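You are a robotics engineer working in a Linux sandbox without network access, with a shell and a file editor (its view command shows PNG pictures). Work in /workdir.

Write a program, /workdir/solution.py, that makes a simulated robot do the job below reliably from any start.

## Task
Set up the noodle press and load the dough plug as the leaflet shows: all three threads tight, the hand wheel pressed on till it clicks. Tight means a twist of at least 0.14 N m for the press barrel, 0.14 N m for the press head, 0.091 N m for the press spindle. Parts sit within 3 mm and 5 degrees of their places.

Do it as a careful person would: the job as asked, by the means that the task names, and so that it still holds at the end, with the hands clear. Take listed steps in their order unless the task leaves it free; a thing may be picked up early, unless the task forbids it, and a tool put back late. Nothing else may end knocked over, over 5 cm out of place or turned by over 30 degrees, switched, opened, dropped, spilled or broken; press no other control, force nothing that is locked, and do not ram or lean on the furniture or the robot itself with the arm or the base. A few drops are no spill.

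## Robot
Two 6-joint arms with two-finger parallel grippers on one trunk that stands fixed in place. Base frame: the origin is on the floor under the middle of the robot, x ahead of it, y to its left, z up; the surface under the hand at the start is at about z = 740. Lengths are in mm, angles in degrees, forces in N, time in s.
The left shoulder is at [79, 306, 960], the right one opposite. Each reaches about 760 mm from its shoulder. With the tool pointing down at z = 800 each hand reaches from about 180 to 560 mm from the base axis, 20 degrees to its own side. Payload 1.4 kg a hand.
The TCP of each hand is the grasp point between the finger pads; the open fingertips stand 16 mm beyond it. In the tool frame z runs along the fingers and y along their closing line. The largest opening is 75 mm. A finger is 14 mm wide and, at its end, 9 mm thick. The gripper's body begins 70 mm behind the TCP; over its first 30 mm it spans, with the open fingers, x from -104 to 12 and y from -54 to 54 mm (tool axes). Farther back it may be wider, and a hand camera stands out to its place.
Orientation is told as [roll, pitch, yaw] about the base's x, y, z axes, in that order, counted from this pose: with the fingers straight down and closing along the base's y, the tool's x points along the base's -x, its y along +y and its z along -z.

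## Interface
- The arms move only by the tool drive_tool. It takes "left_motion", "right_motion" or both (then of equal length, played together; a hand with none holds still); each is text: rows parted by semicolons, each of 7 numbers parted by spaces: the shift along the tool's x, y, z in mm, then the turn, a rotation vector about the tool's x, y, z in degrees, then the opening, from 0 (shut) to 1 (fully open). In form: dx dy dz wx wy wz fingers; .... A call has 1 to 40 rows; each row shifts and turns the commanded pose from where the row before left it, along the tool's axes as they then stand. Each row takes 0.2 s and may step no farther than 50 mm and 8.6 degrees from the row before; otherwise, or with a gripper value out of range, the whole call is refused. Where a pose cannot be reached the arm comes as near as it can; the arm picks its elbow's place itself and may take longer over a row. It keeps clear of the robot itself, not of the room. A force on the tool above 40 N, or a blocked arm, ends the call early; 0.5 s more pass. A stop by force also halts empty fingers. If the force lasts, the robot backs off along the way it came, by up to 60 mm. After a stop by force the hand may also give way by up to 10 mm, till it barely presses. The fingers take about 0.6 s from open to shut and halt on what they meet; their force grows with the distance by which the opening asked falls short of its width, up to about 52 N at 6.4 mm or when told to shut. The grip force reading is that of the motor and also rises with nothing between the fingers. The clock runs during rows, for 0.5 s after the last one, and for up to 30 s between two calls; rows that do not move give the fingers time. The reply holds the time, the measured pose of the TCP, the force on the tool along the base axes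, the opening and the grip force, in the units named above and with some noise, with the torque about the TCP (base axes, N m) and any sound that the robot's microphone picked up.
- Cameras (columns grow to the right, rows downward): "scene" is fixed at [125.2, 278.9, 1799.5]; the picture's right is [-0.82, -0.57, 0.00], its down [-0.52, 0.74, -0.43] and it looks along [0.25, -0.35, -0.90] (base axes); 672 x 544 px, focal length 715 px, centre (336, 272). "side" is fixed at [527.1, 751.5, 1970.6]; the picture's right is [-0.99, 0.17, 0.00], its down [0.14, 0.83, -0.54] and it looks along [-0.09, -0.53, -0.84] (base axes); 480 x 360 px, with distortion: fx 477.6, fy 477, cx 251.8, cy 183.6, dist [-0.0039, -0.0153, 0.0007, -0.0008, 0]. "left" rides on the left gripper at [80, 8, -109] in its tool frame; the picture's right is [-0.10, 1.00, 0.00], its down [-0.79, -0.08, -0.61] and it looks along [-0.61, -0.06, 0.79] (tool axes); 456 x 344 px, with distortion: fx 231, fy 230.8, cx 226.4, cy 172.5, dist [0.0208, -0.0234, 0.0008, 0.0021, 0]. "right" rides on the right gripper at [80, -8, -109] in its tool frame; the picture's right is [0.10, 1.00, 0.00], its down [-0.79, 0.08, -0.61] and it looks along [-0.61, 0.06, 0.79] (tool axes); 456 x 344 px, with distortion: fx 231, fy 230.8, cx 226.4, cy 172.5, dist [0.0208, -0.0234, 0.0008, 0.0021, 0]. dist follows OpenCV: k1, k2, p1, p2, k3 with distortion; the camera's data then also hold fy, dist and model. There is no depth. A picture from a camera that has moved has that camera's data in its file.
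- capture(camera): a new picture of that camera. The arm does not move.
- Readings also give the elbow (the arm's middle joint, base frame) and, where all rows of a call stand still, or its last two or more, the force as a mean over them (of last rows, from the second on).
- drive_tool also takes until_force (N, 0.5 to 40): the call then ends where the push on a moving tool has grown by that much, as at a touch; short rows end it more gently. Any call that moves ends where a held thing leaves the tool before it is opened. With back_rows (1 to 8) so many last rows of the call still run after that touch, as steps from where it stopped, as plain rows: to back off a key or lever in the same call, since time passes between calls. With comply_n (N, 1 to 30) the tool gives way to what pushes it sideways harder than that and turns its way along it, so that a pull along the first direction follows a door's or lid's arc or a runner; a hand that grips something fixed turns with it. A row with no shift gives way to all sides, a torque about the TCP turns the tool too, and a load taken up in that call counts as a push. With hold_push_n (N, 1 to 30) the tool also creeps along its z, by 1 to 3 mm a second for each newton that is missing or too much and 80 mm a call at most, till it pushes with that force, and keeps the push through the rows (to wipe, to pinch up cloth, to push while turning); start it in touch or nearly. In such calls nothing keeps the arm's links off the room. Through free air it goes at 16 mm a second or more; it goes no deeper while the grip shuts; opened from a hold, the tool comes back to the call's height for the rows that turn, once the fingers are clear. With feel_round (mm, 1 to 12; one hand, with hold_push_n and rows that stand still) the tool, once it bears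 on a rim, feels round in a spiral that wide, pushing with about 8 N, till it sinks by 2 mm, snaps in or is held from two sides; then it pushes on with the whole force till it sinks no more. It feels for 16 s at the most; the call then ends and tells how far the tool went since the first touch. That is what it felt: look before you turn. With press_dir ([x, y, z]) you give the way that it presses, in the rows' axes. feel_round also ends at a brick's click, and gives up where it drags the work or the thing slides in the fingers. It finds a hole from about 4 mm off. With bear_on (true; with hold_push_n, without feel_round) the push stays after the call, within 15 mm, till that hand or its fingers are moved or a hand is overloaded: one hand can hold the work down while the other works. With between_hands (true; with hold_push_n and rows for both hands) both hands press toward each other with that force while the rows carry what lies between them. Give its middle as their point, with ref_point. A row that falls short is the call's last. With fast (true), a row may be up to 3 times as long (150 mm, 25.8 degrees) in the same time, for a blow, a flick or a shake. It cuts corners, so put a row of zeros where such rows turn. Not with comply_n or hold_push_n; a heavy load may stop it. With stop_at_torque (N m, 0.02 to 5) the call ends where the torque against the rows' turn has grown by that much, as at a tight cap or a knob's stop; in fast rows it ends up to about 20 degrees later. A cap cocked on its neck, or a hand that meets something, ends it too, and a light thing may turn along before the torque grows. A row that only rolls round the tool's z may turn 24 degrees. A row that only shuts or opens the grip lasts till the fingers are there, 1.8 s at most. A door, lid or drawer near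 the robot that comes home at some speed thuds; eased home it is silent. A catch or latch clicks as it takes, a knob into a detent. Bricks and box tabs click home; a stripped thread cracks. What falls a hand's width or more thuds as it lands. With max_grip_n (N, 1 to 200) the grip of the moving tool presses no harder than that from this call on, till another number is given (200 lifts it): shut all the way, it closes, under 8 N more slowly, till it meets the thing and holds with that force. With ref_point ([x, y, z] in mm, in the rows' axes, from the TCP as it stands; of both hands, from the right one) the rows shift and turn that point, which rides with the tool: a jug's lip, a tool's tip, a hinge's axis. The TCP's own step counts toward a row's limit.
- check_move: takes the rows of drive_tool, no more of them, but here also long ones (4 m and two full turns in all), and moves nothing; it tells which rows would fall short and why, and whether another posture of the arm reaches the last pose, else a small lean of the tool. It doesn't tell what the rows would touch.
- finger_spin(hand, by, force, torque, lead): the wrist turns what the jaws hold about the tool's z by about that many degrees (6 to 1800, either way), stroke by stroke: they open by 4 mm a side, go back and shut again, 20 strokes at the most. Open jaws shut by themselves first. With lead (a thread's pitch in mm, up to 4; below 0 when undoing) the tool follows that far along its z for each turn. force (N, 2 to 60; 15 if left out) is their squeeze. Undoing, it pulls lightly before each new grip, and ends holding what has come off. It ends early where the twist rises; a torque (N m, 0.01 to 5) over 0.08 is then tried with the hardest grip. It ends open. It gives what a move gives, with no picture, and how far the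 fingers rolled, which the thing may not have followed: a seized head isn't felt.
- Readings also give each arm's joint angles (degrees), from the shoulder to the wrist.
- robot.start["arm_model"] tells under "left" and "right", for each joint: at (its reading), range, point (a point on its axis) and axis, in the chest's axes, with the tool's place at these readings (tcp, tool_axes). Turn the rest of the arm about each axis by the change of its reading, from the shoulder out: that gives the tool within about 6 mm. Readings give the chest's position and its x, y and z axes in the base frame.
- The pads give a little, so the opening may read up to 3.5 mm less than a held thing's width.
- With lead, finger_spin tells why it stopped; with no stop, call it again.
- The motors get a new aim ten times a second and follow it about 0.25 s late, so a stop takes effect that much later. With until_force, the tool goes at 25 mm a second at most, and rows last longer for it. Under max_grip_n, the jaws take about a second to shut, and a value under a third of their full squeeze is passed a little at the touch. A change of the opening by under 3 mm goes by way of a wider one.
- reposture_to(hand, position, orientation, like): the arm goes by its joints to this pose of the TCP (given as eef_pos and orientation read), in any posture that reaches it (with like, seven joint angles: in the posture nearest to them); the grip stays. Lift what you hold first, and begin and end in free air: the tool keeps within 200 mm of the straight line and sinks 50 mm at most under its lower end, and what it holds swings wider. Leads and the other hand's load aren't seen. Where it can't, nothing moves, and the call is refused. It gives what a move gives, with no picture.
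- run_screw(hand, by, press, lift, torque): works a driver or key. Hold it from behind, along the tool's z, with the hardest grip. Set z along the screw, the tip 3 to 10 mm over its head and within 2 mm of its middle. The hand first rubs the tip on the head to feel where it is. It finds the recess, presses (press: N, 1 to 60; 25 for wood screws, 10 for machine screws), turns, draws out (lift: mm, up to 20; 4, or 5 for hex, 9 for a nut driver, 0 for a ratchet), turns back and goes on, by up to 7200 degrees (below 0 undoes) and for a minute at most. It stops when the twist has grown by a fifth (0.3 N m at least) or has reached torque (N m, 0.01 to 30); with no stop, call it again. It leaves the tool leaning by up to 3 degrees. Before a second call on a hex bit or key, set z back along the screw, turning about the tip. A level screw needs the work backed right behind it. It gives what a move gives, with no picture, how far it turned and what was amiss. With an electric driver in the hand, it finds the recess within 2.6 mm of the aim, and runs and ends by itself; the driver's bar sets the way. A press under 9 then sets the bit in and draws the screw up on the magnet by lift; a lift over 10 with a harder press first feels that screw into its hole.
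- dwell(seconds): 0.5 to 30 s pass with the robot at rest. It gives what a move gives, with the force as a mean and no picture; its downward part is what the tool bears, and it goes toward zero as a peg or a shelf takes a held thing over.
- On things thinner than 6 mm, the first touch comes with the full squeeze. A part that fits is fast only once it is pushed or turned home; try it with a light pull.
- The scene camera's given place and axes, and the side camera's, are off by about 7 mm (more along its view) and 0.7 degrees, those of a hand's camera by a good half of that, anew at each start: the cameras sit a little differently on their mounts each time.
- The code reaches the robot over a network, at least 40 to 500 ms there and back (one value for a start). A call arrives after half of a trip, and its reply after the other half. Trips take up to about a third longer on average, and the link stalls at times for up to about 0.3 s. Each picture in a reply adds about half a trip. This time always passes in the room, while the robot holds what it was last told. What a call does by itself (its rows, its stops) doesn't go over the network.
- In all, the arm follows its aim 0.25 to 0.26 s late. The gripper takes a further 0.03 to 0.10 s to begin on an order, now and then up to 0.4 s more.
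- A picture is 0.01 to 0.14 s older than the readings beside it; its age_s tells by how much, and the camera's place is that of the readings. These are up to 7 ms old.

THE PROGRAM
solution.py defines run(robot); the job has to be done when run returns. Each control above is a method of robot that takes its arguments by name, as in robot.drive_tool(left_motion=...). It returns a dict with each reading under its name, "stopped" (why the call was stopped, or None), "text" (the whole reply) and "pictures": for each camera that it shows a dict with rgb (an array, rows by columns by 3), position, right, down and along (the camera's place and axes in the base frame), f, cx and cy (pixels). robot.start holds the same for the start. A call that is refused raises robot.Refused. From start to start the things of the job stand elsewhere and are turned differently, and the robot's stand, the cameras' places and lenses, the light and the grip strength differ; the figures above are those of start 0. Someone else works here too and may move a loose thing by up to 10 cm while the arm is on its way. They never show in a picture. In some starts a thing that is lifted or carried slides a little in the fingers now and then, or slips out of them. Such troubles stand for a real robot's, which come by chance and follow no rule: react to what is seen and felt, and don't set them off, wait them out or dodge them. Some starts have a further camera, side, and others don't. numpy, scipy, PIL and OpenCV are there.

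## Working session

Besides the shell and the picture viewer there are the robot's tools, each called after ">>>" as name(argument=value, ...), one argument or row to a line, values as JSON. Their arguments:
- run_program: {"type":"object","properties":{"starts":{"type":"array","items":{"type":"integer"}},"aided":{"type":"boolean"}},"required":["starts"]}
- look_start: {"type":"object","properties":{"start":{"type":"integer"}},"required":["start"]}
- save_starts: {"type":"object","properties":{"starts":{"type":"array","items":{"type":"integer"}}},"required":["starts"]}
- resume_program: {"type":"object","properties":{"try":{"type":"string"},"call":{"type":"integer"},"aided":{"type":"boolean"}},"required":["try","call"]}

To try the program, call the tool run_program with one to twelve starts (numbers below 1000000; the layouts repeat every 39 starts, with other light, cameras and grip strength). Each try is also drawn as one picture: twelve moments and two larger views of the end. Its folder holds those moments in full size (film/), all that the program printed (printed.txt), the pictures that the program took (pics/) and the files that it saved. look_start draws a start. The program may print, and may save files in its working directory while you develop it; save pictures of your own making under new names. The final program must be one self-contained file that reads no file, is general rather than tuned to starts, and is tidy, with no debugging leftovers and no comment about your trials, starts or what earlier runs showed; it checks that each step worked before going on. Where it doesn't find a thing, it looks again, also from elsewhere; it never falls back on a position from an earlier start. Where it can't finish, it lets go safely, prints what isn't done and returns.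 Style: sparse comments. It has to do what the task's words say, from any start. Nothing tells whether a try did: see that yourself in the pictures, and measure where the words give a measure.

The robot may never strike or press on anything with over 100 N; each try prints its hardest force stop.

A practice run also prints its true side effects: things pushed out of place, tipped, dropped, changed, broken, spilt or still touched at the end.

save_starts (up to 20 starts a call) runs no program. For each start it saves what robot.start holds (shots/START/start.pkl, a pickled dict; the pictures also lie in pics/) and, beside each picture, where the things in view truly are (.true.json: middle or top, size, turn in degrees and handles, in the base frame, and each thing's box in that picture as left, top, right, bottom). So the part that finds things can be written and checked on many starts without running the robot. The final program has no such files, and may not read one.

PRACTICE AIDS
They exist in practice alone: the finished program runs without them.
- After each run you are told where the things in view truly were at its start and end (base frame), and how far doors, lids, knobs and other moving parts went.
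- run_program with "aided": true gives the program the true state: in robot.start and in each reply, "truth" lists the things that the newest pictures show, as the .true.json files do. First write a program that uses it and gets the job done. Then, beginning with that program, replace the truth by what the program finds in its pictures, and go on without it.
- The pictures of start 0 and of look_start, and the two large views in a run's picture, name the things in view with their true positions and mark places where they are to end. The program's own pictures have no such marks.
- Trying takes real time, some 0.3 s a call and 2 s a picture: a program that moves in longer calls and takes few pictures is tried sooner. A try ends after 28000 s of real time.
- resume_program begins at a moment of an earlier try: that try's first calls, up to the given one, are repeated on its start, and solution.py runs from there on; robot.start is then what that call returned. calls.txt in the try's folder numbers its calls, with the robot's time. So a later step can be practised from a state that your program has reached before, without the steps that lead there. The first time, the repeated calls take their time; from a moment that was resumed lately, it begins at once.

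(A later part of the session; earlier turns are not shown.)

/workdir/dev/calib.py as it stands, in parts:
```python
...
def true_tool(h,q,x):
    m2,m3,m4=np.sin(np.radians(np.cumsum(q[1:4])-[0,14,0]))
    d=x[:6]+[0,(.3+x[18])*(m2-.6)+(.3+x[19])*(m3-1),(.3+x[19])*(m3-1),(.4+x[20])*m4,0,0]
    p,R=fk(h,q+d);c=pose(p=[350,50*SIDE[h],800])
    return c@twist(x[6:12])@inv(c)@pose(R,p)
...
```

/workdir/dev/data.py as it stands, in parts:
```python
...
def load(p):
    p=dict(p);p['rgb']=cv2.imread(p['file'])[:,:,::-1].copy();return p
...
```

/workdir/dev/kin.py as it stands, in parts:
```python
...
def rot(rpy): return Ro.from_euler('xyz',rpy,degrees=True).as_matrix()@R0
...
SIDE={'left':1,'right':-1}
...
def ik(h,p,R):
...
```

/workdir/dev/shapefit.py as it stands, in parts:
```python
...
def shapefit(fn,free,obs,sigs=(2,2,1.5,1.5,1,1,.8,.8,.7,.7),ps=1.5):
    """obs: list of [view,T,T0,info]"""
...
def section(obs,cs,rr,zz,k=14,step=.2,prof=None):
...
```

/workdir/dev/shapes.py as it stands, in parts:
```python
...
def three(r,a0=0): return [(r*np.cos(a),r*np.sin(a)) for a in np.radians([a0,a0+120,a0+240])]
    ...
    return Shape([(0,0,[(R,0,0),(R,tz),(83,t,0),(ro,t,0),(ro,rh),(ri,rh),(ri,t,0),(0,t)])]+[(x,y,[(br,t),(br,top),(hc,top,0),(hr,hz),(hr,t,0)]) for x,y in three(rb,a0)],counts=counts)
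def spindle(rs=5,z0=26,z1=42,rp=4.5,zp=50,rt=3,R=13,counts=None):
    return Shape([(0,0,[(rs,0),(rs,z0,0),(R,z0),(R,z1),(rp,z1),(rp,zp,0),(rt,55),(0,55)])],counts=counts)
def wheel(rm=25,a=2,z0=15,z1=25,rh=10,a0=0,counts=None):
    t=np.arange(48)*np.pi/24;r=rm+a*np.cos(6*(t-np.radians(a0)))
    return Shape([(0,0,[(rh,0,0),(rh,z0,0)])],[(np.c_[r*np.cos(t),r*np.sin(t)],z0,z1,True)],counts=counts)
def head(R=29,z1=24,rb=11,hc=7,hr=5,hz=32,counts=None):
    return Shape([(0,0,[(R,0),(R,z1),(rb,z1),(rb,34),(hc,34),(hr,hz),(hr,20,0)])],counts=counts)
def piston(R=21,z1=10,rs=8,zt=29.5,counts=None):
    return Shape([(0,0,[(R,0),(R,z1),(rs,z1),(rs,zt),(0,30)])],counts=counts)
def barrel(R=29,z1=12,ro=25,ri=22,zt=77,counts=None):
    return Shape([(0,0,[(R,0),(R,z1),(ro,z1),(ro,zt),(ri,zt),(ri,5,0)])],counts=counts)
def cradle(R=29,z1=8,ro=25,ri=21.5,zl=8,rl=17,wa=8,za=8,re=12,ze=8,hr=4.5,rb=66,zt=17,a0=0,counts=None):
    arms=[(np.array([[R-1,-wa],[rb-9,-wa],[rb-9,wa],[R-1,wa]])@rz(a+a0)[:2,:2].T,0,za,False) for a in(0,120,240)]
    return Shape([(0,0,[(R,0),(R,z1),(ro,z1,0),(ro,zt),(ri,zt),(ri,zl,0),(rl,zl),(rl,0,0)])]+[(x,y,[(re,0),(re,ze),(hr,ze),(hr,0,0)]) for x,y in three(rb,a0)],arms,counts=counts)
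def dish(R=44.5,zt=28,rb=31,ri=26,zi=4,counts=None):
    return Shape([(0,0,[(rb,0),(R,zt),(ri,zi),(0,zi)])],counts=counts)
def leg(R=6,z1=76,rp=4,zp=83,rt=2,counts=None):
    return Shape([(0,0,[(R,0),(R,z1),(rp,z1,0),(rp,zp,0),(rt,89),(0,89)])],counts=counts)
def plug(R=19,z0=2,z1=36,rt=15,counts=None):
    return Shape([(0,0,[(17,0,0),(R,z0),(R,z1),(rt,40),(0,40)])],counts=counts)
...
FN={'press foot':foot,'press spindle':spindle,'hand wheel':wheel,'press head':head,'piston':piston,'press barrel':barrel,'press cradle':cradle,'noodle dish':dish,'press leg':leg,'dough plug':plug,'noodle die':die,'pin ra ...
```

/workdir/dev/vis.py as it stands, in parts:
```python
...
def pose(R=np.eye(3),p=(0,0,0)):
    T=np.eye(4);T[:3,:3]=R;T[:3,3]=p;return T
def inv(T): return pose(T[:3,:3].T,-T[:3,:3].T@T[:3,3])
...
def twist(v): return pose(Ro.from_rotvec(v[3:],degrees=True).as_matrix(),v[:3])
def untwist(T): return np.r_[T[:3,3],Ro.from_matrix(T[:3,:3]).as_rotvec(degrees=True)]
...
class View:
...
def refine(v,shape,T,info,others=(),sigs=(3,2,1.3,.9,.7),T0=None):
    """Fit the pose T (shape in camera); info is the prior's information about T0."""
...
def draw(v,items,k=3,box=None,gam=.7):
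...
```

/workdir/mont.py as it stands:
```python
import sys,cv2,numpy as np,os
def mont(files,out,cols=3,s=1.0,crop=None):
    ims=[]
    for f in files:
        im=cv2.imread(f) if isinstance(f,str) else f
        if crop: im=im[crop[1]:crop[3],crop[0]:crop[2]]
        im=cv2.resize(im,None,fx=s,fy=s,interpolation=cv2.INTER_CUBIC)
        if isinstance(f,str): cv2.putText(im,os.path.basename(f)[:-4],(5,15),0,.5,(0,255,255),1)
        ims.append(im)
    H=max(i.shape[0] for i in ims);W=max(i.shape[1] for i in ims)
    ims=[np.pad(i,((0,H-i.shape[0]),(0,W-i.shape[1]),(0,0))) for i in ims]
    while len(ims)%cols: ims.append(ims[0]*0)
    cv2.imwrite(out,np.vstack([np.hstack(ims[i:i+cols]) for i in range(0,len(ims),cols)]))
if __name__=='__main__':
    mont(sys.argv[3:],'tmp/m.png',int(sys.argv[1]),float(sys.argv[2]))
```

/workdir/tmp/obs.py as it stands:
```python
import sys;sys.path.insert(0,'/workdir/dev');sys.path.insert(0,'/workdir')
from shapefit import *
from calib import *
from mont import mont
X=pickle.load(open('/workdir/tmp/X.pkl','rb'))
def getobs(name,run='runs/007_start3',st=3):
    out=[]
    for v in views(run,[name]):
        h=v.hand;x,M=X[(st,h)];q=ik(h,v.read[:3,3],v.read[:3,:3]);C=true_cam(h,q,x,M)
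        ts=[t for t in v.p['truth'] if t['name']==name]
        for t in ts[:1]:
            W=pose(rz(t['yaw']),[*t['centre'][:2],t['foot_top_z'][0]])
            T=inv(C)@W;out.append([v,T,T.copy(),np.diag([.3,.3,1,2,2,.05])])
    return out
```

View /workdir/tmp/m.png

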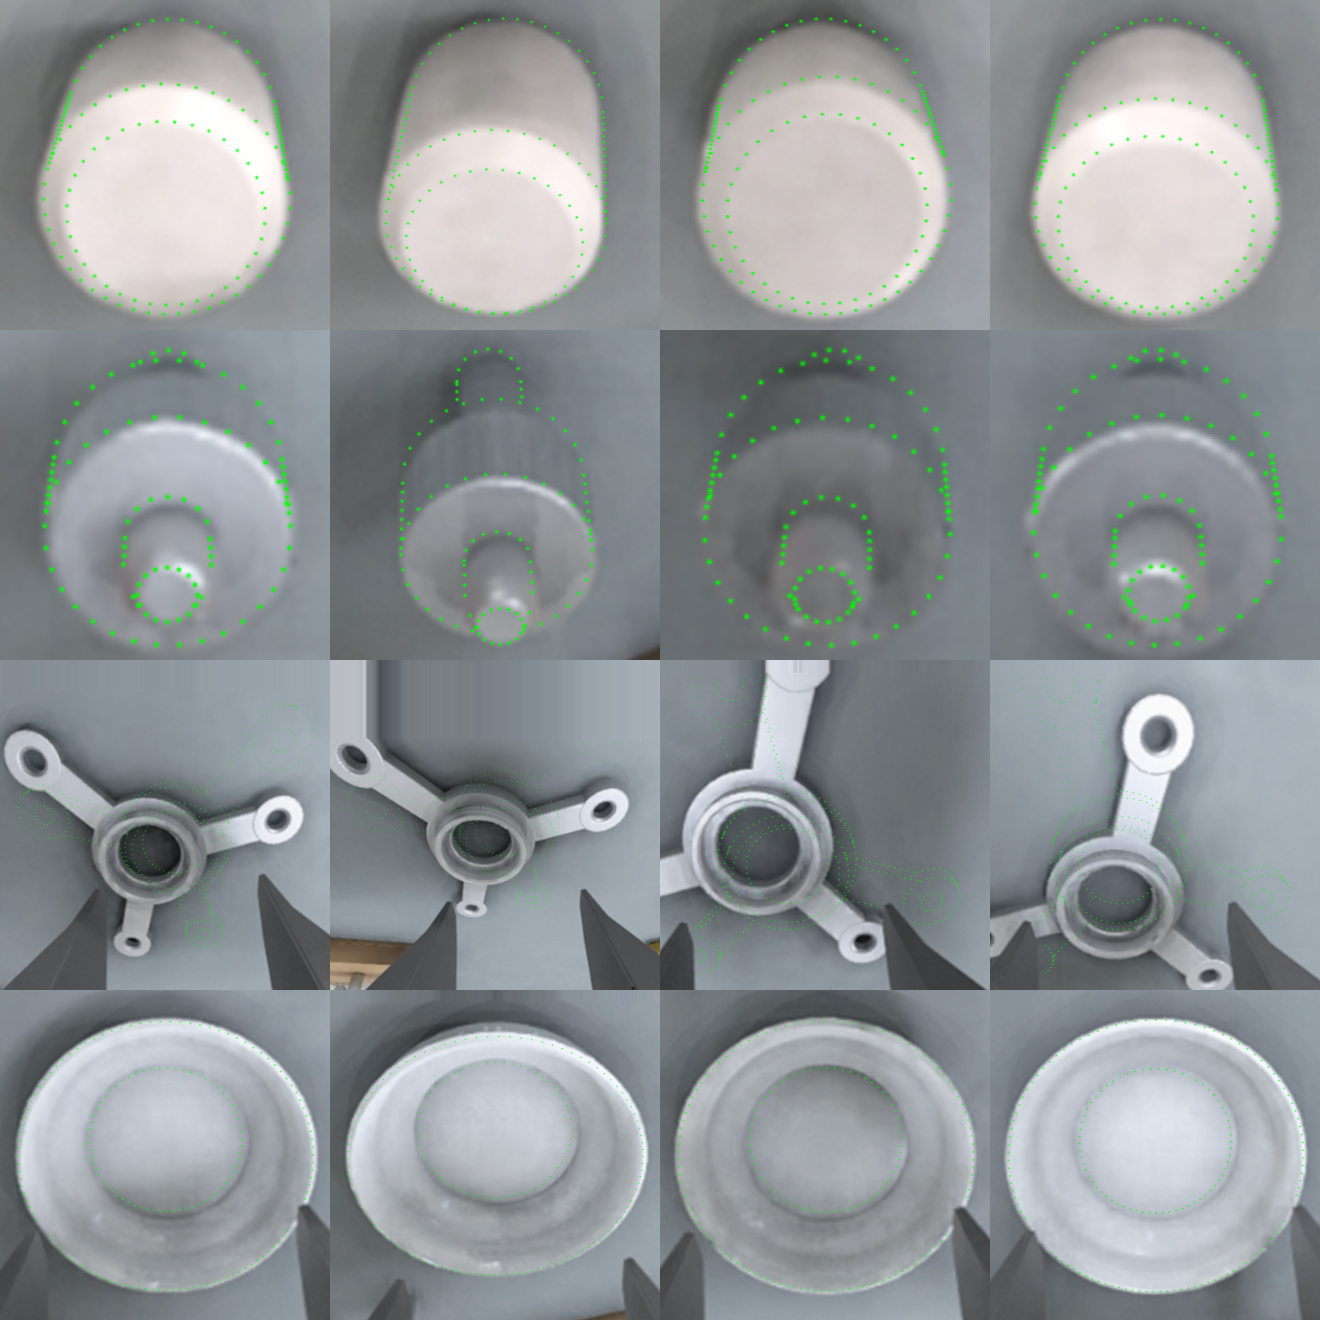

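```bash
cd /workdir; python - <<'E'
import re
s=open('tmp/obs.py').read()
s=s.replace("            T=inv(C)@W;","            if name=='press cradle': W=W@pose(rz(90),[0,-16.5,0])\n            T=inv(C)@W;")
open('tmp/obs.py','w').write(s)
s=open('dev/shapes.py').read()
s=s.replace("t=np.arange(48)*np.pi/24;r=rm+a*np.cos(6*(t-np.radians(a0)))","t=np.arange(56)*np.pi/28;r=rm+a*np.cos(7*(t-np.radians(a0)))")
open('dev/shapes.py','w').write(s)
E
cat > tmp/t3.py <<'E'
from obs import *
ims=[]
for n,free,rr,zz in [('press barrel',['R','z1','ro','ri'],(12,34),(-4,82)),('press head',['z1','rb','hc','hr','hz'],(0,34),(-4,40)),('piston',['z1','rs','zt'],(0,26),(-4,34)),('press cradle',['R','z1','ro','ri','zl','rl','wa','za','re','ze','hr'],(10,34),(-4,22)),('noodle dish',['R','zt','ri','zi'],(20,50),(-4,34))]:
    O=getobs(n)
    sh=shapefit(FN[n],free,O)
    print(np.array([untwist(inv(o[2])@o[1]) for o in O]))
    ims.append(section(O,[(0,0)],rr,zz,k=10,prof=sh.bodies[0][1]))
    if n=='press cradle': ims.append(section(O,three(66),(0,16),(-4,14),k=14,prof=sh.bodies[1][1]))
H=ims[0].shape[0]
mont(ims[1:],'tmp/m1.png',3,1);a=cv2.imread('tmp/m1.png');a=np.pad(a,((0,max(0,H-a.shape[0])),(0,0),(0,0)));b=np.pad(ims[0],((0,a.shape[0]-H),(0,0),(0,0)))
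cv2.imwrite('tmp/m.png',np.hstack([b,a]))
E
python tmp/t3.py
```

```text
barrel [0.8  0.44] R=28.98,z1=14.99,ro=24.44,ri=21.58
[[-0.07 -0.9  -0.35 -0.2  -0.05  0.  ]
 [-1.79 -0.95 -0.   -0.03 -0.02  0.  ]
 [ 0.05 -0.24 -0.12 -0.29 -0.29  0.03]
 [-0.47 -0.46 -0.61  0.19  0.07  0.  ]]
head [0.82 0.48] z1=24.41,rb=11.00,hc=6.17,hr=5.11,hz=32.38
[[-0.96 -1.08  0.47 -1.21  0.03 -0.01]
 [ 0.38  0.97  0.51  0.17  0.03  0.01]
 [ 1.05 -1.01  0.23 -0.51 -1.26 -0.01]
 [-1.2  -0.01  0.38 -0.11  0.1   0.  ]]
piston [0.83 0.39] z1=10.72,rs=8.93,zt=27.73
[[-0.54 -0.44  0.97  0.04  0.27 -0.01]
 [ 0.15 -0.54  0.47 -0.04  0.13 -0.04]
 [ 0.44  0.54  1.21  0.02  0.34 -0.01]
 [-0.1  -0.27  1.04  0.21 -0.67  0.  ]
 [-0.   -0.03  0.13 -0.34  0.38  0.01]]
cradle [0.79 0.52] R=29.91,z1=8.24,ro=24.79,ri=21.43,zl=7.27,rl=16.82,wa=7.90,za=7.80,re=12.01,ze=7.94,hr=4.86
[[ 1.87 -1.57  1.79 -0.77 -0.72  0.51]
 [ 1.66 -1.35  1.66 -0.65 -0.57  0.3 ]
 [ 1.39 -1.35 -1.18 -1.39  1.79  0.35]
 [ 1.35 -1.69  1.71 -0.45  0.04  0.31]
 [ 2.32 -0.62  2.82 -0.51 -0.64  0.47]]
dish [0.87 0.31] R=45.49,zt=27.62,ri=28.05,zi=5.44
[[-0.1  -0.46  0.1  -0.18 -0.03  0.  ]
 [ 0.14 -0.4   0.14 -0.2  -0.11  0.  ]
 [-0.05 -0.7   0.1  -0.41 -0.04 -0.02]
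 [-0.56  0.28 -0.14  0.34 -0.22 -0.03]
 [ 0.71  0.37  0.27  0.09  0.38  0.  ]]
```

View /workdir/tmp/m.png

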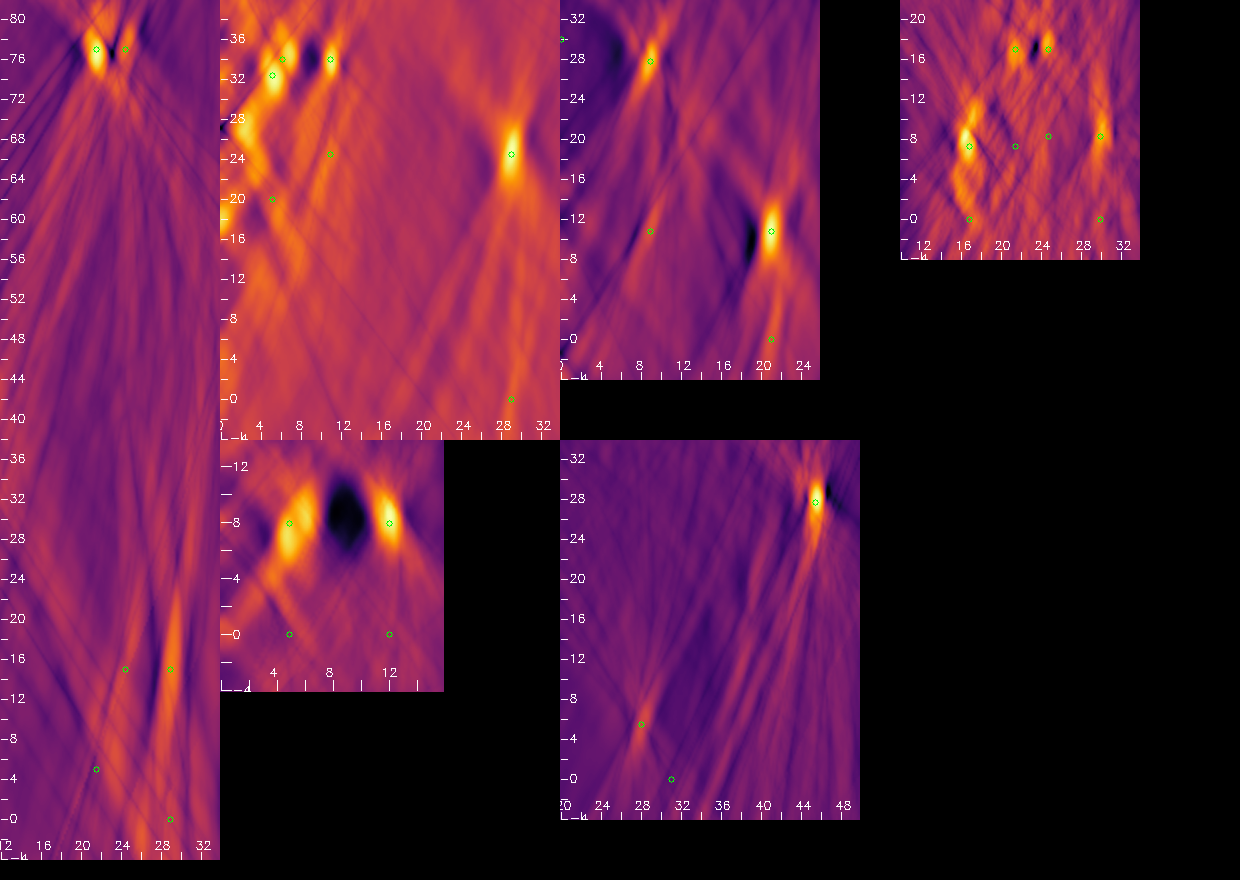

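```bash
cd /workdir; cat > tmp/fr.py <<'E'
import sys;sys.path.insert(0,'dev')
from kin import *
import pickle
np.set_printoptions(suppress=True,precision=2,linewidth=200)
for run in ['007_start3','007_start10']:
    L=pickle.load(open(f'runs/{run}/log.pkl','rb'))
    for h in SIDE:
        D=[]
        for l in L:
            if l['name']!='drive_tool' or h+'_motion' not in l['k'] or l['r']['stopped']: continue
            p,R=l['cmd'][h];Q=[ik(h,p,R)]
            for row in l['k'][h+'_motion'].split(';')[::-1]:
                v=np.array(row.split(),float);R=R@Ro.from_rotvec(v[3:6],degrees=True).as_matrix().T;p=p-R@v[:3];Q.append(ik(h,p,R))
            qm=ik(h,np.array(l['r'][h+'_eef_pos']),rot(l['r'][h+'_orientation']))
            D.append(np.r_[Q[0]-Q[1],qm-Q[0]])
        D=np.array(D)
        print(run,h)
        for j in range(6):
            for s in(1,-1):
                m=D[:,j]*s>.5
                if m.sum(): print('  j',j+1,s,m.sum(),'%.2f +- %.2f'%(D[m,6+j].mean(),D[m,6+j].std()),end=' |')
            print()
E
python tmp/fr.py; python - <<'E'
import json
for s in (1,3,12,19):
    T=json.load(open(f'/workdir/shots/{s}/pics/000_scene.true.json'))
    T=T if isinstance(T,list) else T.get('things',T)
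    print(s,[(t['name'].split()[-1],*[int(v) for v in t['centre'][:2]]) for t in T])
E
```

```text
007_start3 left
  j 1 -1 1 0.24 +- 0.00 |
  j 2 1 22 -0.10 +- 0.25 |
  j 3 1 22 -0.16 +- 0.23 |  j 3 -1 1 -0.20 +- 0.00 |
  j 4 -1 22 -0.02 +- 0.16 |

  j 6 -1 1 0.44 +- 0.00 |
007_start3 right
  j 1 1 1 -0.26 +- 0.00 |
  j 2 1 23 -0.16 +- 0.34 |  j 2 -1 1 0.75 +- 0.00 |
  j 3 1 24 -0.24 +- 0.37 |
  j 4 1 1 -0.06 +- 0.00 |  j 4 -1 23 0.20 +- 0.44 |

  j 6 -1 1 0.04 +- 0.00 |
007_start10 left
  j 1 -1 1 0.37 +- 0.00 |
  j 2 1 20 -0.81 +- 0.43 |  j 2 -1 1 -0.01 +- 0.00 |
  j 3 1 21 -0.15 +- 0.54 |
  j 4 -1 20 0.74 +- 0.72 |

  j 6 -1 1 0.47 +- 0.00 |
007_start10 right
  j 1 -1 1 0.02 +- 0.00 |
  j 2 1 26 -0.20 +- 0.50 |  j 2 -1 1 1.10 +- 0.00 |
  j 3 1 27 -0.00 +- 0.82 |
  j 4 1 1 -0.64 +- 0.00 |  j 4 -1 26 -0.05 +- 0.51 |

  j 6 -1 1 0.01 +- 0.00 |
1 [('foot', 336, 0), ('dish', 314, 160), ('leg', 537, 281), ('leg', 528, 232), ('leg', 519, 183), ('cradle', 378, 311), ('die', 307, -153), ('plug', 357, -266), ('piston', 289, -254), ('barrel', 497, 19), ('head', 566, -267), ('spindle', 236, 156), ('wheel', 459, -199), ('rack', 523, 208), ('saucer', 314, -380), ('leaflet', 692, 12)]
3 [('foot', 300, -40), ('dish', 294, 192), ('leg', 470, 243), ('leg', 462, 194), ('leg', 454, 145), ('cradle', 295, 343), ('die', 448, 25), ('plug', 381, -448), ('piston', 356, -297), ('barrel', 473, -350), ('head', 452, -129), ('spindle', 351, 97), ('wheel', 324, -179), ('rack', 458, 169), ('saucer', 264, -430), ('leaflet', 616, -20)]
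12 [('foot', 323, -31), ('dish', 396, 149), ('leg', 509, 350), ('leg', 503, 300), ('leg', 497, 250), ('cradle', 333, 302), ('die', 277, -160), ('plug', 312, -459), ('piston', 318, -243), ('barrel', 480, 10), ('head', 488, -143), ('spindle', 516, 88), ('wheel', 499, -331), ('pot', 294, 555), ('cap', 384, 555), ('saucer', 379, -441)]
19 [('foot', 322, -137), ('dish', 275, 30), ('leg', 457, 208), ('leg', 456, 158), ('leg', 455, 108), ('cradle', 317, 238), ('die', 247, -298), ('plug', 216, -381), ('piston', 458, -138), ('barrel', 470, -50), ('head', 413, -409), ('spindle', 215, 159), ('wheel', 482, -228), ('pot', 244, 455), ('cap', 334, 455), ('nut', 439, 460)]
```

```bash
cd /workdir; cat > dev/arm.py <<'E'
import pickle,os
from calib import *
from shapes import *
np.set_printoptions(suppress=True,precision=2,linewidth=200)
R0=np.diag([-1.,1,-1])
BASE={'left':np.array([60,300.]),'right':np.array([60,-300.])}
def frame(yaw,tilt=0,roll=0): return rz(yaw)@ry(-tilt)@rx(roll)@R0
def azim(h,p): d=np.asarray(p[:2])-BASE[h]; return np.degrees(np.arctan2(d[1],d[0]))
def up(W,z): return pose(p=[0,0,z])@W
def at(W,z): return up(W,z-W[2,3])
def between(A,B,f):
    return pose(A[:3,:3]@Ro.from_rotvec(f*Ro.from_matrix(A[:3,:3].T@B[:3,:3]).as_rotvec()).as_matrix(),A[:3,3]+f*(B[:3,3]-A[:3,3]))
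class Cell:
    def __init__(s,robot):
        s.robot=robot;s.r=robot.start;s.log=[];s.n=0;s.truth={};s.note(robot.start)
        st=int(os.getcwd().split('start')[-1].split('_')[0]);s.st=st
        X=pickle.load(open('/workdir/tmp/X.pkl','rb'))
        s.L,s.R=[Arm(s,h,*X[(st,h)]) for h in('left','right')]
    def note(s,r):
        T={}
        for t in r.get('truth') or []: T.setdefault(t['name'],[]).append(t)
        s.truth.update(T)
    def call(s,name,tag=None,**k):
        r=getattr(s.robot,name)(**k);s.n+=1
        if 't' in r: s.r=r
        s.note(r)
        pics={c:{a:b for a,b in p.items() if a!='rgb'} for c,p in r.get('pictures',{}).items()}
        s.log.append(dict(n=s.n,name=name,tag=tag,k=k,r={**r,'pictures':pics},last={a:b for a,b in s.r.items() if a not in('pictures','truth')}))
        return r
    def save(s): pickle.dump(s.log,open('log.pkl','wb'))
    def where(s,name,i=0):
        t=s.truth[name][i];W=pose(rz(t['yaw']),[*t['centre'][:2],t['foot_top_z'][0]])
        return W@pose(rz(90),[0,-16.5,0]) if name=='press cradle' else W
    def tell(s,*names):
        s.call('capture',camera='scene')
        for n in names:
            for t in s.truth.get(n,[]): print('   truth',n,t['centre'],t['foot_top_z'],t['yaw'],t.get('tilt'))
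class Arm:
    def __init__(s,cell,h,x,mount):
        s.cell,s.h,s.x,s.mount=cell,h,x,mount
        s.cmd=s.reading();s.g=min(1,s.get('grip_width')/75)
        r=cell.r
        s.given=inv(s.cmd)@View(r['pictures'][h]).T if h in r.get('pictures',{}) else None
        s.aim=s.now()
    def get(s,k): return s.cell.r[s.h+'_'+k]
    def reading(s): return pose(rot(s.get('orientation')),s.get('eef_pos'))
    def q(s,T=None):
        T=s.reading() if T is None else T
        return ik(s.h,T[:3,3],T[:3,:3])
    def now(s): return true_tool(s.h,s.q(),s.x)
    def joints(s,W):
        T=W
        for _ in range(4):
            q=s.q(T)
            if q is None: return None
            T=T@inv(true_tool(s.h,q,s.x))@W
        q=s.q(T)
        return q if q is not None and (q>LO+1).all() and (q<HI-1).all() and q[2]>20 else None
    def send(s,Q,g=None,tag=None,**k):
        G=np.broadcast_to(s.g if g is None else g,len(Q))
        for i in range(0,len(Q),40):
            rows=[]
            for q,g in zip(Q[i:i+40],G[i:]):
                p,R=fk(s.h,q);d=np.round(untwist(inv(s.cmd)@pose(R,p)),3);s.cmd=s.cmd@twist(d);s.g=g
                rows.append(' '.join('%.3f'%v for v in [*d,g]))
            r=s.cell.call('drive_tool',tag,**{s.h+'_motion':';'.join(rows)},**k)
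            if r['stopped']:
                s.cmd=s.reading();s.aim=s.now();break
        return r
    def path(s,ways,speed=40):
        P=[s.aim,*ways];L=[]
        for A,B in zip(P,P[1:]):
            d=untwist(inv(A)@B);L.append(max(np.linalg.norm(d[:3])/speed,np.linalg.norm(d[3:])/min(7.5,speed),1e-6))
        S=np.r_[0,np.cumsum(L)];n=int(S[-1]+3)
        v=np.minimum(1,np.minimum(np.arange(n)+.8,np.arange(n)[::-1]+.3)/2);u=np.cumsum(v)/v.sum()*S[-1]
        return [between(P[i],P[i+1],(a-S[i])/L[i]) for a in u for i in[min(np.searchsorted(S,a)-1,len(L)-1)]]
    def go(s,*ways,g=None,speed=40,rest=0,**k):
        Q=[s.joints(W) for W in s.path(ways,speed)]
        if any(q is None for q in Q): raise Exception('unreachable %s %s'%(ways[-1][:3,3],[q is None for q in Q]))
        s.aim=ways[-1]
        return s.send(Q+Q[-1:]*rest,g,**k)
    def grip(s,g,n=1,**k): return s.send([s.q(s.cmd)]*n,g,**k)
    def show(s,msg=''):
        r=s.cell.r;extra=[l for l in r['text'].split('\n') if not l.startswith(('left_','right_','chest','t:')) and 'joints allow' not in l]
        W=s.now();print(s.cell.n,msg,W[:3,3].round(1),'e',(W[:3,3]-s.aim[:3,3]).round(1),'F',s.get('contact_force'),'T',s.get('torque'),'w',s.get('grip_width'),s.get('grasp_force'),r['stopped'] or '',extra or '')
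    def cap(s,tag=None): return s.cell.call('capture',tag,camera=s.h)['pictures'][s.h]
E
cat > solution.py <<'E'
import sys;sys.path.insert(0,'/workdir/dev')
from arm import *
def run(robot):
    c=Cell(robot)
    try: main(c)
    finally: c.save()
def main(c):
    a=c.R
    W=pose(frame(0),[400,-240,900])
    def dq(m): print(m,a.q()-a.q(a.cmd),(a.now()-a.aim)[:3,3],a.get('contact_force'))
    a.go(W);dq('go');a.grip(1,2);dq('rest');a.grip(1,5);dq('rest')
    for ax in range(3):
        for d in (1,1,1,2,2,-1,-1,-2,-2,-2,-2,3):
            W=pose(p=np.eye(3)[ax]*d)@W;a.go(W);dq('%d %d'%(ax,d))
    a.go(pose(frame(0),[405,-235,800]),g=0);dq('low')
    a.go(at(a.aim,745),speed=3,until_force=6);a.show('touch')
    for i in range(8):
        a.go(up(a.aim,-2),rest=2);a.show('press')
    a.go(at(a.aim,800));a.show()
E
```

```text
(no output)
```

>>> run_program(
  starts=[3],
  aided=true,
)

```text
start 3: the program ran to its end; ended at 68 s after 50 calls; force stops 0; side effects: none; picture: runs/008_start3/film.png
truly, at the start (base frame, mm): press foot middle [300.0, -40.0, 756.0], turned 88.0 degrees; noodle dish middle [294.0, 192.0, 754.0], turned 100.0 degrees; press leg middle [470.0, 243.0, 790.0], turned -99.0 degrees; press leg middle [462.0, 194.0, 790.0], turned -99.0 degrees; press leg middle [454.0, 145.0, 790.0], turned -99.0 degrees; press cradle middle [295.0, 343.0, 748.0], turned 20.0 degrees; noodle die middle [448.0, 25.0, 749.0], turned 106.0 degrees; dough plug middle [381.0, -448.0, 760.0], turned -166.0 degrees; piston middle [356.0, -297.0, 755.0], turned -99.0 degrees; press barrel middle [473.0, -350.0, 778.0], turned -48.0 degrees; press head middle [452.0, -129.0, 757.0], turned 126.0 degrees; press spindle middle [351.0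, 97.0, 767.0], turned 127.0 degrees; hand wheel middle [324.0, -179.0, 753.0], turned 81.0 degrees; pin rack middle [458.0, 169.0, 753.0], turned -99.0 degrees; dough saucer middle [264.0, -430.0, 747.0], turned -90.0 degrees; leaflet middle [616.0, -20.0, 873.0], turned -90.0 degrees
truly, at the end (base frame, mm): press foot middle [300.0, -40.0, 756.0], turned 88.0 degrees; noodle dish middle [294.0, 192.0, 754.0], turned 100.0 degrees; press leg middle [470.0, 243.0, 790.0], turned -99.0 degrees; press leg middle [462.0, 194.0, 790.0], turned -99.0 degrees; press leg middle [454.0, 145.0, 790.0], turned -99.0 degrees; press cradle middle [295.0, 343.0, 748.0], turned 20.0 degrees; noodle die middle [448.0, 25.0, 749.0], turned 106.0 degrees; dough plug middle [381.0, -448.0, 760.0], turned -166.0 degrees; piston middle [356.0, -297.0, 755.0], turned -99.0 degrees; press barrel middle [473.0, -350.0, 778.0], turned -48.0 degrees; press head middle [452.0, -129.0, 757.0], turned 126.0 degrees; press spindle middle [351.0, 97.0, 767.0], turned 127.0 degrees; hand wheel middle [324.0, -179.0, 753.0], turned 81.0 degrees; dough saucer middle [264.0, -430.0, 747.0], turned -90.0 degrees; pin rack middle [458.0, 169.0, 753.0], turned -99.0 degrees; leaflet middle [616.0, -20.0, 873.0], turned -90.0 degrees
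0.17 -0.42 -0.84] [2.6, -0.1, 0.2]
1 3 [-0.01  0.09  0.08  0.11  0.28 -0.08] [-0.83 -1.09 -0.75] [-1.1, -0.1, -0.4]
2 1 [ 0.    0.14  0.24 -0.1   0.28 -0.07] [-0.82 -0.99 -1.75] [0.5, 0.5, -0.2]
2 1 [-0.01  0.18  0.39 -0.18  0.26 -0.08] [-1.22 -1.09 -2.54] [-1.2, -0.6, -0.5]
2 1 [ 0.01  0.25  0.29 -0.15  0.26 -0.06] [-0.92 -0.88 -2.54] [1.2, 0.5, -0.9]
2 2 [-0.04  0.22  0.29 -0.23  0.28 -0.01] [-0.55 -1.17 -2.46] [5.2, -0.3, -0.1]
2 2 [-0.04  0.37  0.21  0.02  0.32 -0.01] [-1.22 -1.36 -2.82] [0.9, 0.0, -1.3]
2 -1 [-0.02  0.32  0.11  0.07  0.34  0.01] [-0.93 -1.26 -2.13] [-2.1, 0.4, -1.3]
2 -1 [ 0.02  0.27 -0.07  0.18  0.26 -0.05] [-0.53 -0.77 -1.15] [1.5, 0.3, 0.3]
2 -2 [ 0.02  0.13  0.12  0.04  0.28 -0.05] [-0.73 -0.88 -1.16] [2.3, 0.8, 0.2]
2 -2 [0.08 0.08 0.09 0.02 0.3  0.01] [-0.53 -0.5  -0.77] [1.7, 0.2, 0.8]
2 -2 [ 0.05 -0.04 -0.06  0.19  0.32 -0.02] [-0.34 -0.7   0.53] [0.8, 0.0, -0.1]
2 -2 [ 0.1  -0.06 -0.08  0.22  0.33  0.03] [-0.43 -0.41  0.73] [0.7, 0.4, 0.8]
2 3 [ 0.08  0.09  0.31 -0.21  0.3   0.01] [-0.72 -0.51 -1.76] [-1.3, 0.0, -1.6]
low [ 0.05  0.06 -0.54  0.25  0.11 -0.02] [2.26 0.35 1.48] [-0.3, -1.3, 0.8]
41 touch [ 404.5 -235.5  755.5] e [0. 0. 0.] F [-1.3, -1.0, 1.4] T [0.0, 0.03, 0.01] w 0.1 39.0 stopped in row 20 (right hand): the force on the tool changed by as much as was asked; the commanded pose now lies on the row's line, as far along as the tool got ["stopped in row 20 (right hand): the force on the tool changed by as much as was asked; the commanded pose now lies on the row's line, as far along as the tool got"]
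42 press [ 404.6 -234.8  754.4] e [0.1 0.7 0.9] F [-1.4, 0.3, 1.8] T [-0.02, -0.02, 0.01] w 0.1 39.1  
43 press [ 404.7 -234.7  754.3] e [0.2 0.8 2.8] F [-2.4, -0.4, 2.9] T [0.0, -0.08, 0.02] w 0.1 39.2  
44 press [ 404.8 -234.9  754. ] e [0.3 0.6 4.5] F [-2.0, -0.6, 4.2] T [-0.03, -0.05, 0.02] w 0.1 39.2  
45 press [ 404.8 -234.9  753.9] e [0.3 0.6 6.4] F [-3.0, 0.1, 4.6] T [-0.03, -0.01, 0.03] w 0.1 39.6  
46 press [ 404.9 -234.7  753.7] e [0.4 0.8 8.2] F [-1.6, -1.2, 6.3] T [0.0, 0.0, 0.03] w 0.1 38.9  
47 press [ 404.9 -234.8  753.6] e [ 0.4  0.7 10.1] F [-1.1, 0.1, 7.0] T [-0.05, -0.02, 0.01] w 0.1 39.1  
48 press [ 404.9 -234.8  753.4] e [ 0.4  0.7 11.9] F [-2.6, -1.2, 7.6] T [-0.04, -0.06, 0.0] w 0.1 39.2  
49 press [ 404.9 -234.8  753.3] e [ 0.4  0.7 13.7] F [-2.8, -1.0, 9.2] T [-0.04, -0.07, 0.0] w 0.1 39.7  
50  [ 403.2 -235.4  795.4] e [-1.3  0.1 -4.6] F [0.1, 0.4, -1.1] T [-0.01, -0.06, -0.02] w 0.1 39.1
```

```bash
cd /workdir; head -28 runs/008_start3/printed.txt
```

```text
go [ 0.19 -0.16  0.04  0.3   0.31  0.22] [-1.33  0.18  0.92] [-7.1, 0.0, -1.4]
rest [ 0.22 -0.21  0.06  0.32  0.31  0.25] [-1.53  0.38  1.11] [-1.3, 1.3, -0.3]
rest [ 0.22 -0.18  0.03  0.33  0.31  0.25] [-1.43  0.38  1.12] [-2.0, -0.6, -0.2]
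0 1 [ 0.13 -0.31  0.23  0.17  0.33  0.16] [-1.55 -0.3   1.02] [-2.0, 0.4, 0.1]
0 1 [ 0.05 -0.31  0.31  0.08  0.33  0.08] [-1.55 -0.78  0.63] [-1.5, 0.7, -0.7]
0 1 [ 0.12 -0.2   0.29  0.    0.32  0.05] [-1.23 -0.39  0.04] [-2.0, 0.5, -0.5]
0 2 [ 0.17 -0.12  0.05  0.07  0.34  0.1 ] [-0.44  0.02  0.54] [-2.4, -0.7, 0.0]
0 2 [ 0.14 -0.02 -0.09  0.1   0.35  0.17] [ 0.06 -0.06  0.46] [-2.4, -0.5, -0.2]
0 -1 [ 0.11  0.1  -0.3   0.1   0.37  0.14] [ 1.05 -0.16  0.55] [0.6, 0.3, -1.0]
0 -1 [ 0.12  0.36 -0.65  0.29  0.34  0.05] [1.77 0.04 0.46] [1.1, 0.2, 0.2]
0 -2 [ 0.1   0.31 -0.12  0.21  0.36  0.03] [-0.5  -0.48 -1.2 ] [1.1, 0.6, 0.2]
0 -2 [ 0.07  0.63 -0.67  0.43  0.26  0.  ] [ 1.1  -0.19 -0.82] [0.8, 0.2, 0.0]
0 -2 [ 0.13  0.45 -0.31  0.26  0.36 -0.04] [ 0.11 -0.32 -1.22] [2.8, 1.2, 0.5]
0 -2 [ 0.12  0.32 -0.25  0.31  0.26 -0.04] [-0.3  -0.13 -0.66] [1.6, -0.1, 0.0]
0 3 [ 0.14 -0.16  0.1   0.04  0.35  0.07] [-0.55 -0.21  0.51] [-2.6, -1.1, 0.2]
1 1 [-0.01 -0.17  0.1   0.06  0.35 -0.08] [-0.45 -1.21  0.61] [-1.2, -1.3, 0.0]
1 1 [ 0.04 -0.12  0.01  0.1   0.36 -0.03] [-0.23 -0.85  0.7 ] [-7.3, -2.1, -2.2]
1 1 [-0.06 -0.12 -0.02  0.1   0.27 -0.13] [-0.03 -1.25  0.78] [-2.5, -1.1, -0.1]
1 2 [ 0.01 -0.14 -0.06  0.15  0.28 -0.06] [-0.09 -0.81  1.06] [-3.5, -1.2, -0.2]
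1 2 [ 0.02 -0.14 -0.06  0.14  0.3  -0.05] [-0.06 -0.77  1.04] [4.1, -0.3, 0.9]
1 -1 [-0.01 -0.07 -0.1   0.21  0.27  0.02] [-0.18 -0.84  0.86] [-0.1, -0.2, -0.3]
1 -1 [ 0.05  0.   -0.14  0.18  0.26  0.08] [ 0.02 -0.42  0.57] [1.0, 0.8, 0.8]
1 -2 [ 0.23  0.05 -0.25  0.15  0.28  0.26] [0.5  0.8  0.66] [1.2, 0.5, 0.6]
1 -2 [ 0.18  0.04 -0.23  0.17  0.36  0.21] [0.37 0.26 0.7 ] [0.5, 1.2, 1.6]
1 -2 [ 0.19  0.19 -0.17  0.16  0.3   0.22] [-0.04  0.41 -0.36] [0.6, 1.0, 0.0]
1 -2 [ 0.06  0.17 -0.03  0.05  0.29  0.09] [-0.17 -0.42 -0.84] [2.6, -0.1, 0.2]
1 3 [-0.01  0.09  0.08  0.11  0.28 -0.08] [-0.83 -1.09 -0.75] [-1.1, -0.1, -0.4]
2 1 [ 0.    0.14  0.24 -0.1   0.28 -0.07] [-0.82 -0.99 -1.75] [0.5, 0.5, -0.2]
```

```bash
cd /workdir; cat > tmp/t3.py <<'E'
from obs import *
ims=[]
O=getobs('hand wheel')
for a0 in range(0,51,8):
    print(a0,np.mean([refine(o[0],wheel(a0=a0),o[1],np.diag([.3,.3,1,2,2,5]),sigs=(2,1,.7))[2] for o in O]))
for n,free,rr,zz in [('dough plug',['z0','z1','rt'],(0,24),(-4,44)),('press spindle',['rs','z0','z1','rp','rt'],(0,18),(-4,60)),('press leg',['z1','rp','rt'],(0,12),(40,94))]:
    O=getobs(n)
    sh=shapefit(FN[n],free,O)
    print(np.array([untwist(inv(o[2])@o[1]) for o in O]))
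    for o in O[:2]: ims.append(draw(o[0],[(sh,o[1])],k=5,box=330))
mont(ims,'tmp/m.png',3,1)
E
python tmp/t3.py
```

```text
0 0.4580964969794179
8 0.480661414135814
16 0.48288816251108224
24 0.5105181305489046
32 0.5032834052488513
40 0.46753456869056925
48 0.44228017246337437
plug [0.84 0.33] z0=3.79,z1=35.52,rt=14.84
[[ 0.38  0.41  1.18 -0.05  0.12 -0.02]
 [ 1.27  0.32  1.43 -0.02  0.17 -0.03]
 [-0.86  0.56  0.88  0.36  0.19  0.  ]
 [-0.04  0.21  1.79  0.09  0.21 -0.  ]]
spindle [0.8  0.41] rs=4.52,z0=29.35,z1=43.37,rp=4.45,rt=3.26
[[-0.46 -0.01 -0.89  0.42  0.32  0.  ]
 [ 0.51 -0.09  0.44 -0.02  0.35  0.  ]
 [ 0.1  -0.48  0.32 -0.24 -0.44 -0.  ]
 [-0.36  0.57 -0.36 -0.12  0.26  0.01]]
leg [0.76 0.47] z1=77.01,rp=4.93,rt=1.15
[[-0.49  2.   -0.48  1.1   0.22 -0.  ]
 [-0.18  0.09 -0.46  0.39  0.47  0.  ]
 [-2.    0.51 -0.08 -0.16  0.05  0.01]
 [ 0.78  0.98 -0.56  0.7  -0.46  0.  ]]
```

View /workdir/tmp/m.png

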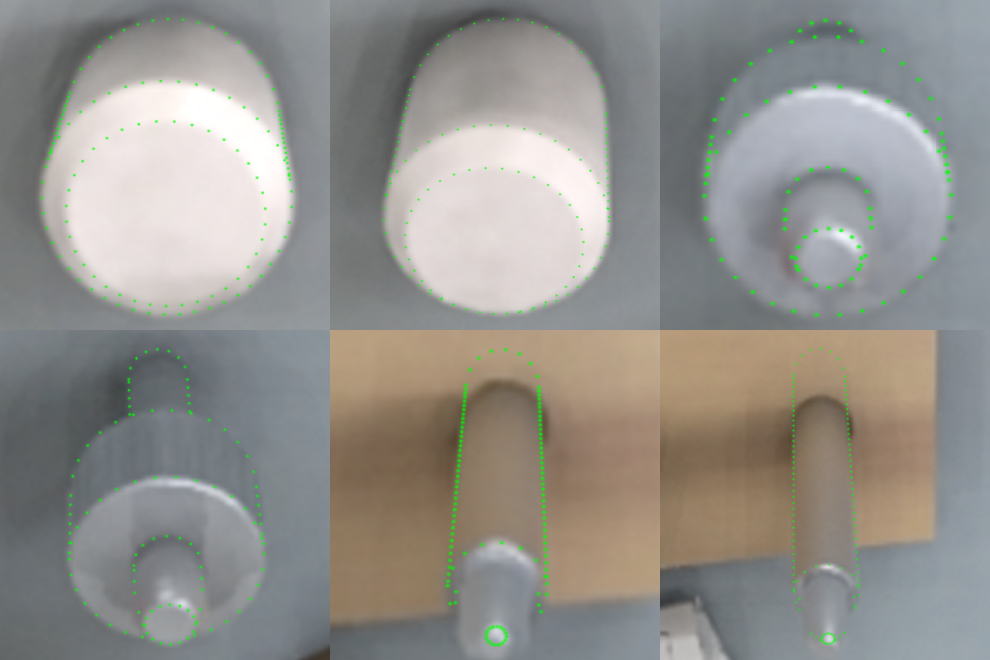

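```bash
cd /workdir; python - <<'E'
s=open('dev/shapes.py').read()
s=s.replace("def spindle(rs=5,z0=26,z1=42,rp=4.5,zp=50,rt=3,","def spindle(rs=4.6,z0=29,z1=43,rp=4.45,zp=51,rt=3.2,")
s=s.replace("rh=10,a0=0,counts","rh=10,a0=27,counts")
s=s.replace("def head(R=29,z1=24,rb=11,hc=7,hr=5,hz=32,","def head(R=29,z1=24.2,rb=11,hc=6.4,hr=5.1,hz=32.5,")
s=s.replace("def piston(R=21,z1=10,rs=8,zt=29.5,","def piston(R=21,z1=11,rs=9,zt=28.5,")
s=s.replace("def barrel(R=29,z1=12,ro=25,ri=22,","def barrel(R=29,z1=15,ro=24.5,ri=21.6,")
s=s.replace("def cradle(R=29,z1=8,ro=25,ri=21.5,zl=8,rl=17,wa=8,za=8,re=12,ze=8,hr=4.5,","def cradle(R=30,z1=8,ro=24.8,ri=21.5,zl=7.5,rl=16.8,wa=8,za=8,re=12,ze=8,hr=4.9,")
s=s.replace("def dish(R=44.5,zt=28,rb=31,ri=26,zi=4,","def dish(R=45.5,zt=27.7,rb=31,ri=28,zi=5.4,")
s=s.replace("def leg(R=6,z1=76,rp=4,zp=83,","def leg(R=6,z1=76,rp=4.4,zp=83,")
s=s.replace("def plug(R=19,z0=2,z1=36,","def plug(R=19,z0=4,z1=36,")
open('dev/shapes.py','w').write(s)
s=open('dev/arm.py').read()
s+='''    def anchor(s): s.cmd=s.reading();s.aim=s.now()
    def servo(s,W,tol=.5,n=6,dims=3,**k):
        for i in range(n):
            e=untwist(W@inv(s.now()));d=(W-s.now())[:3,3]
            if np.linalg.norm(d[:dims])<tol and np.linalg.norm(e[3:])<.5: break
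            s.anchor();s.send([s.joints(W)],**k);s.aim=W
        return i
    def wiggle(s,W,dz,r,n=16,**k):
        P=[pose(p=[r*f*np.cos(t),r*f*np.sin(t),dz*min(1,(i+1)/6)])@W for i in range(n) for t,f in[(i*np.pi/3,min(1,(i+1)/4,(n-1-i)/3))]]
        s.aim=P[-1];return s.send([s.joints(P) for P in P],**k)
'''
open('dev/arm.py','w').write(s)
E
cat > solution.py <<'E'
import sys;sys.path.insert(0,'/workdir/dev')
from arm import *
def run(robot):
    c=Cell(robot)
    try: main(c)
    finally: c.save()
def travel(a,W,z=900,**k):
    a.anchor();a.go(at(a.aim,max(z,a.aim[2,3])),at(W,max(z,W[2,3])),W,**k)
def pick(a,W,g,force,tag,hov=45):
    travel(a,up(W,hov),g=g);a.servo(up(W,hov),1);a.cap(tag+' hover')
    a.go(W,speed=15);a.servo(W);a.show('at '+tag)
    a.grip(0,max_grip_n=force);a.grip(0,3);a.show('gripped');a.cap(tag+' grip')
    return a.now()
def main(c):
    a=c.L
    c.R.go(pose(frame(-20),[300,-380,960]))
    F=c.where('press foot');D=c.where('noodle dish')
    yaw=azim('left',D[:3,3])
    G=pose(rz(yaw),D[:3,3])@pose(frame(0,0,0),[0,40,27])
    G=pick(a,G,.45,25,'dish');H=inv(G)@pose(rz(yaw),D[:3,3])
    a.go(up(G,50),speed=15);a.show('lift');a.cap('dish held');c.tell('noodle dish')
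    P=pose(rz(azim('left',F[:3,3])),F[:3,3]+[0,0,14])@inv(H)
    travel(a,up(P,25),850);a.servo(up(P,25));a.cap('dish over');c.tell('noodle dish')
    a.go(up(P,-4),speed=6);a.show('down');c.tell('noodle dish')
    a.grip(.45);a.anchor();a.go(up(P,70),speed=15);a.cap('dish done');c.tell('noodle dish','press foot')
    legs=[c.where('press leg',i) for i in range(3)]
    for L,s in zip(legs,three(66,90)):
        yaw=azim('left',L[:3,3])
        G=pose(rz(yaw),L[:3,3])@pose(frame(0,10),[0,0,68])
        G=pick(a,G,.45,30,'leg');H=inv(G)@pose(rz(yaw),L[:3,3])
        a.go(up(G,45),speed=10);a.show('lift');a.cap('leg held')
        S=F@[*s,14,1];P=pose(rz(azim('left',S)),S[:3])@inv(H)
        travel(a,up(P,28),930);a.servo(up(P,28));a.cap('leg over')
        a.go(up(P,21),speed=4);a.servo(up(P,21));a.show('near')
        a.go(up(P,-5),speed=4);a.show('down');a.wiggle(P,-8,2);a.show('wig')
        a.anchor();a.grip(.4);a.go(up(P,50),speed=15);a.cap('leg done');c.tell('press leg')
E
```

```text
(no output)
```

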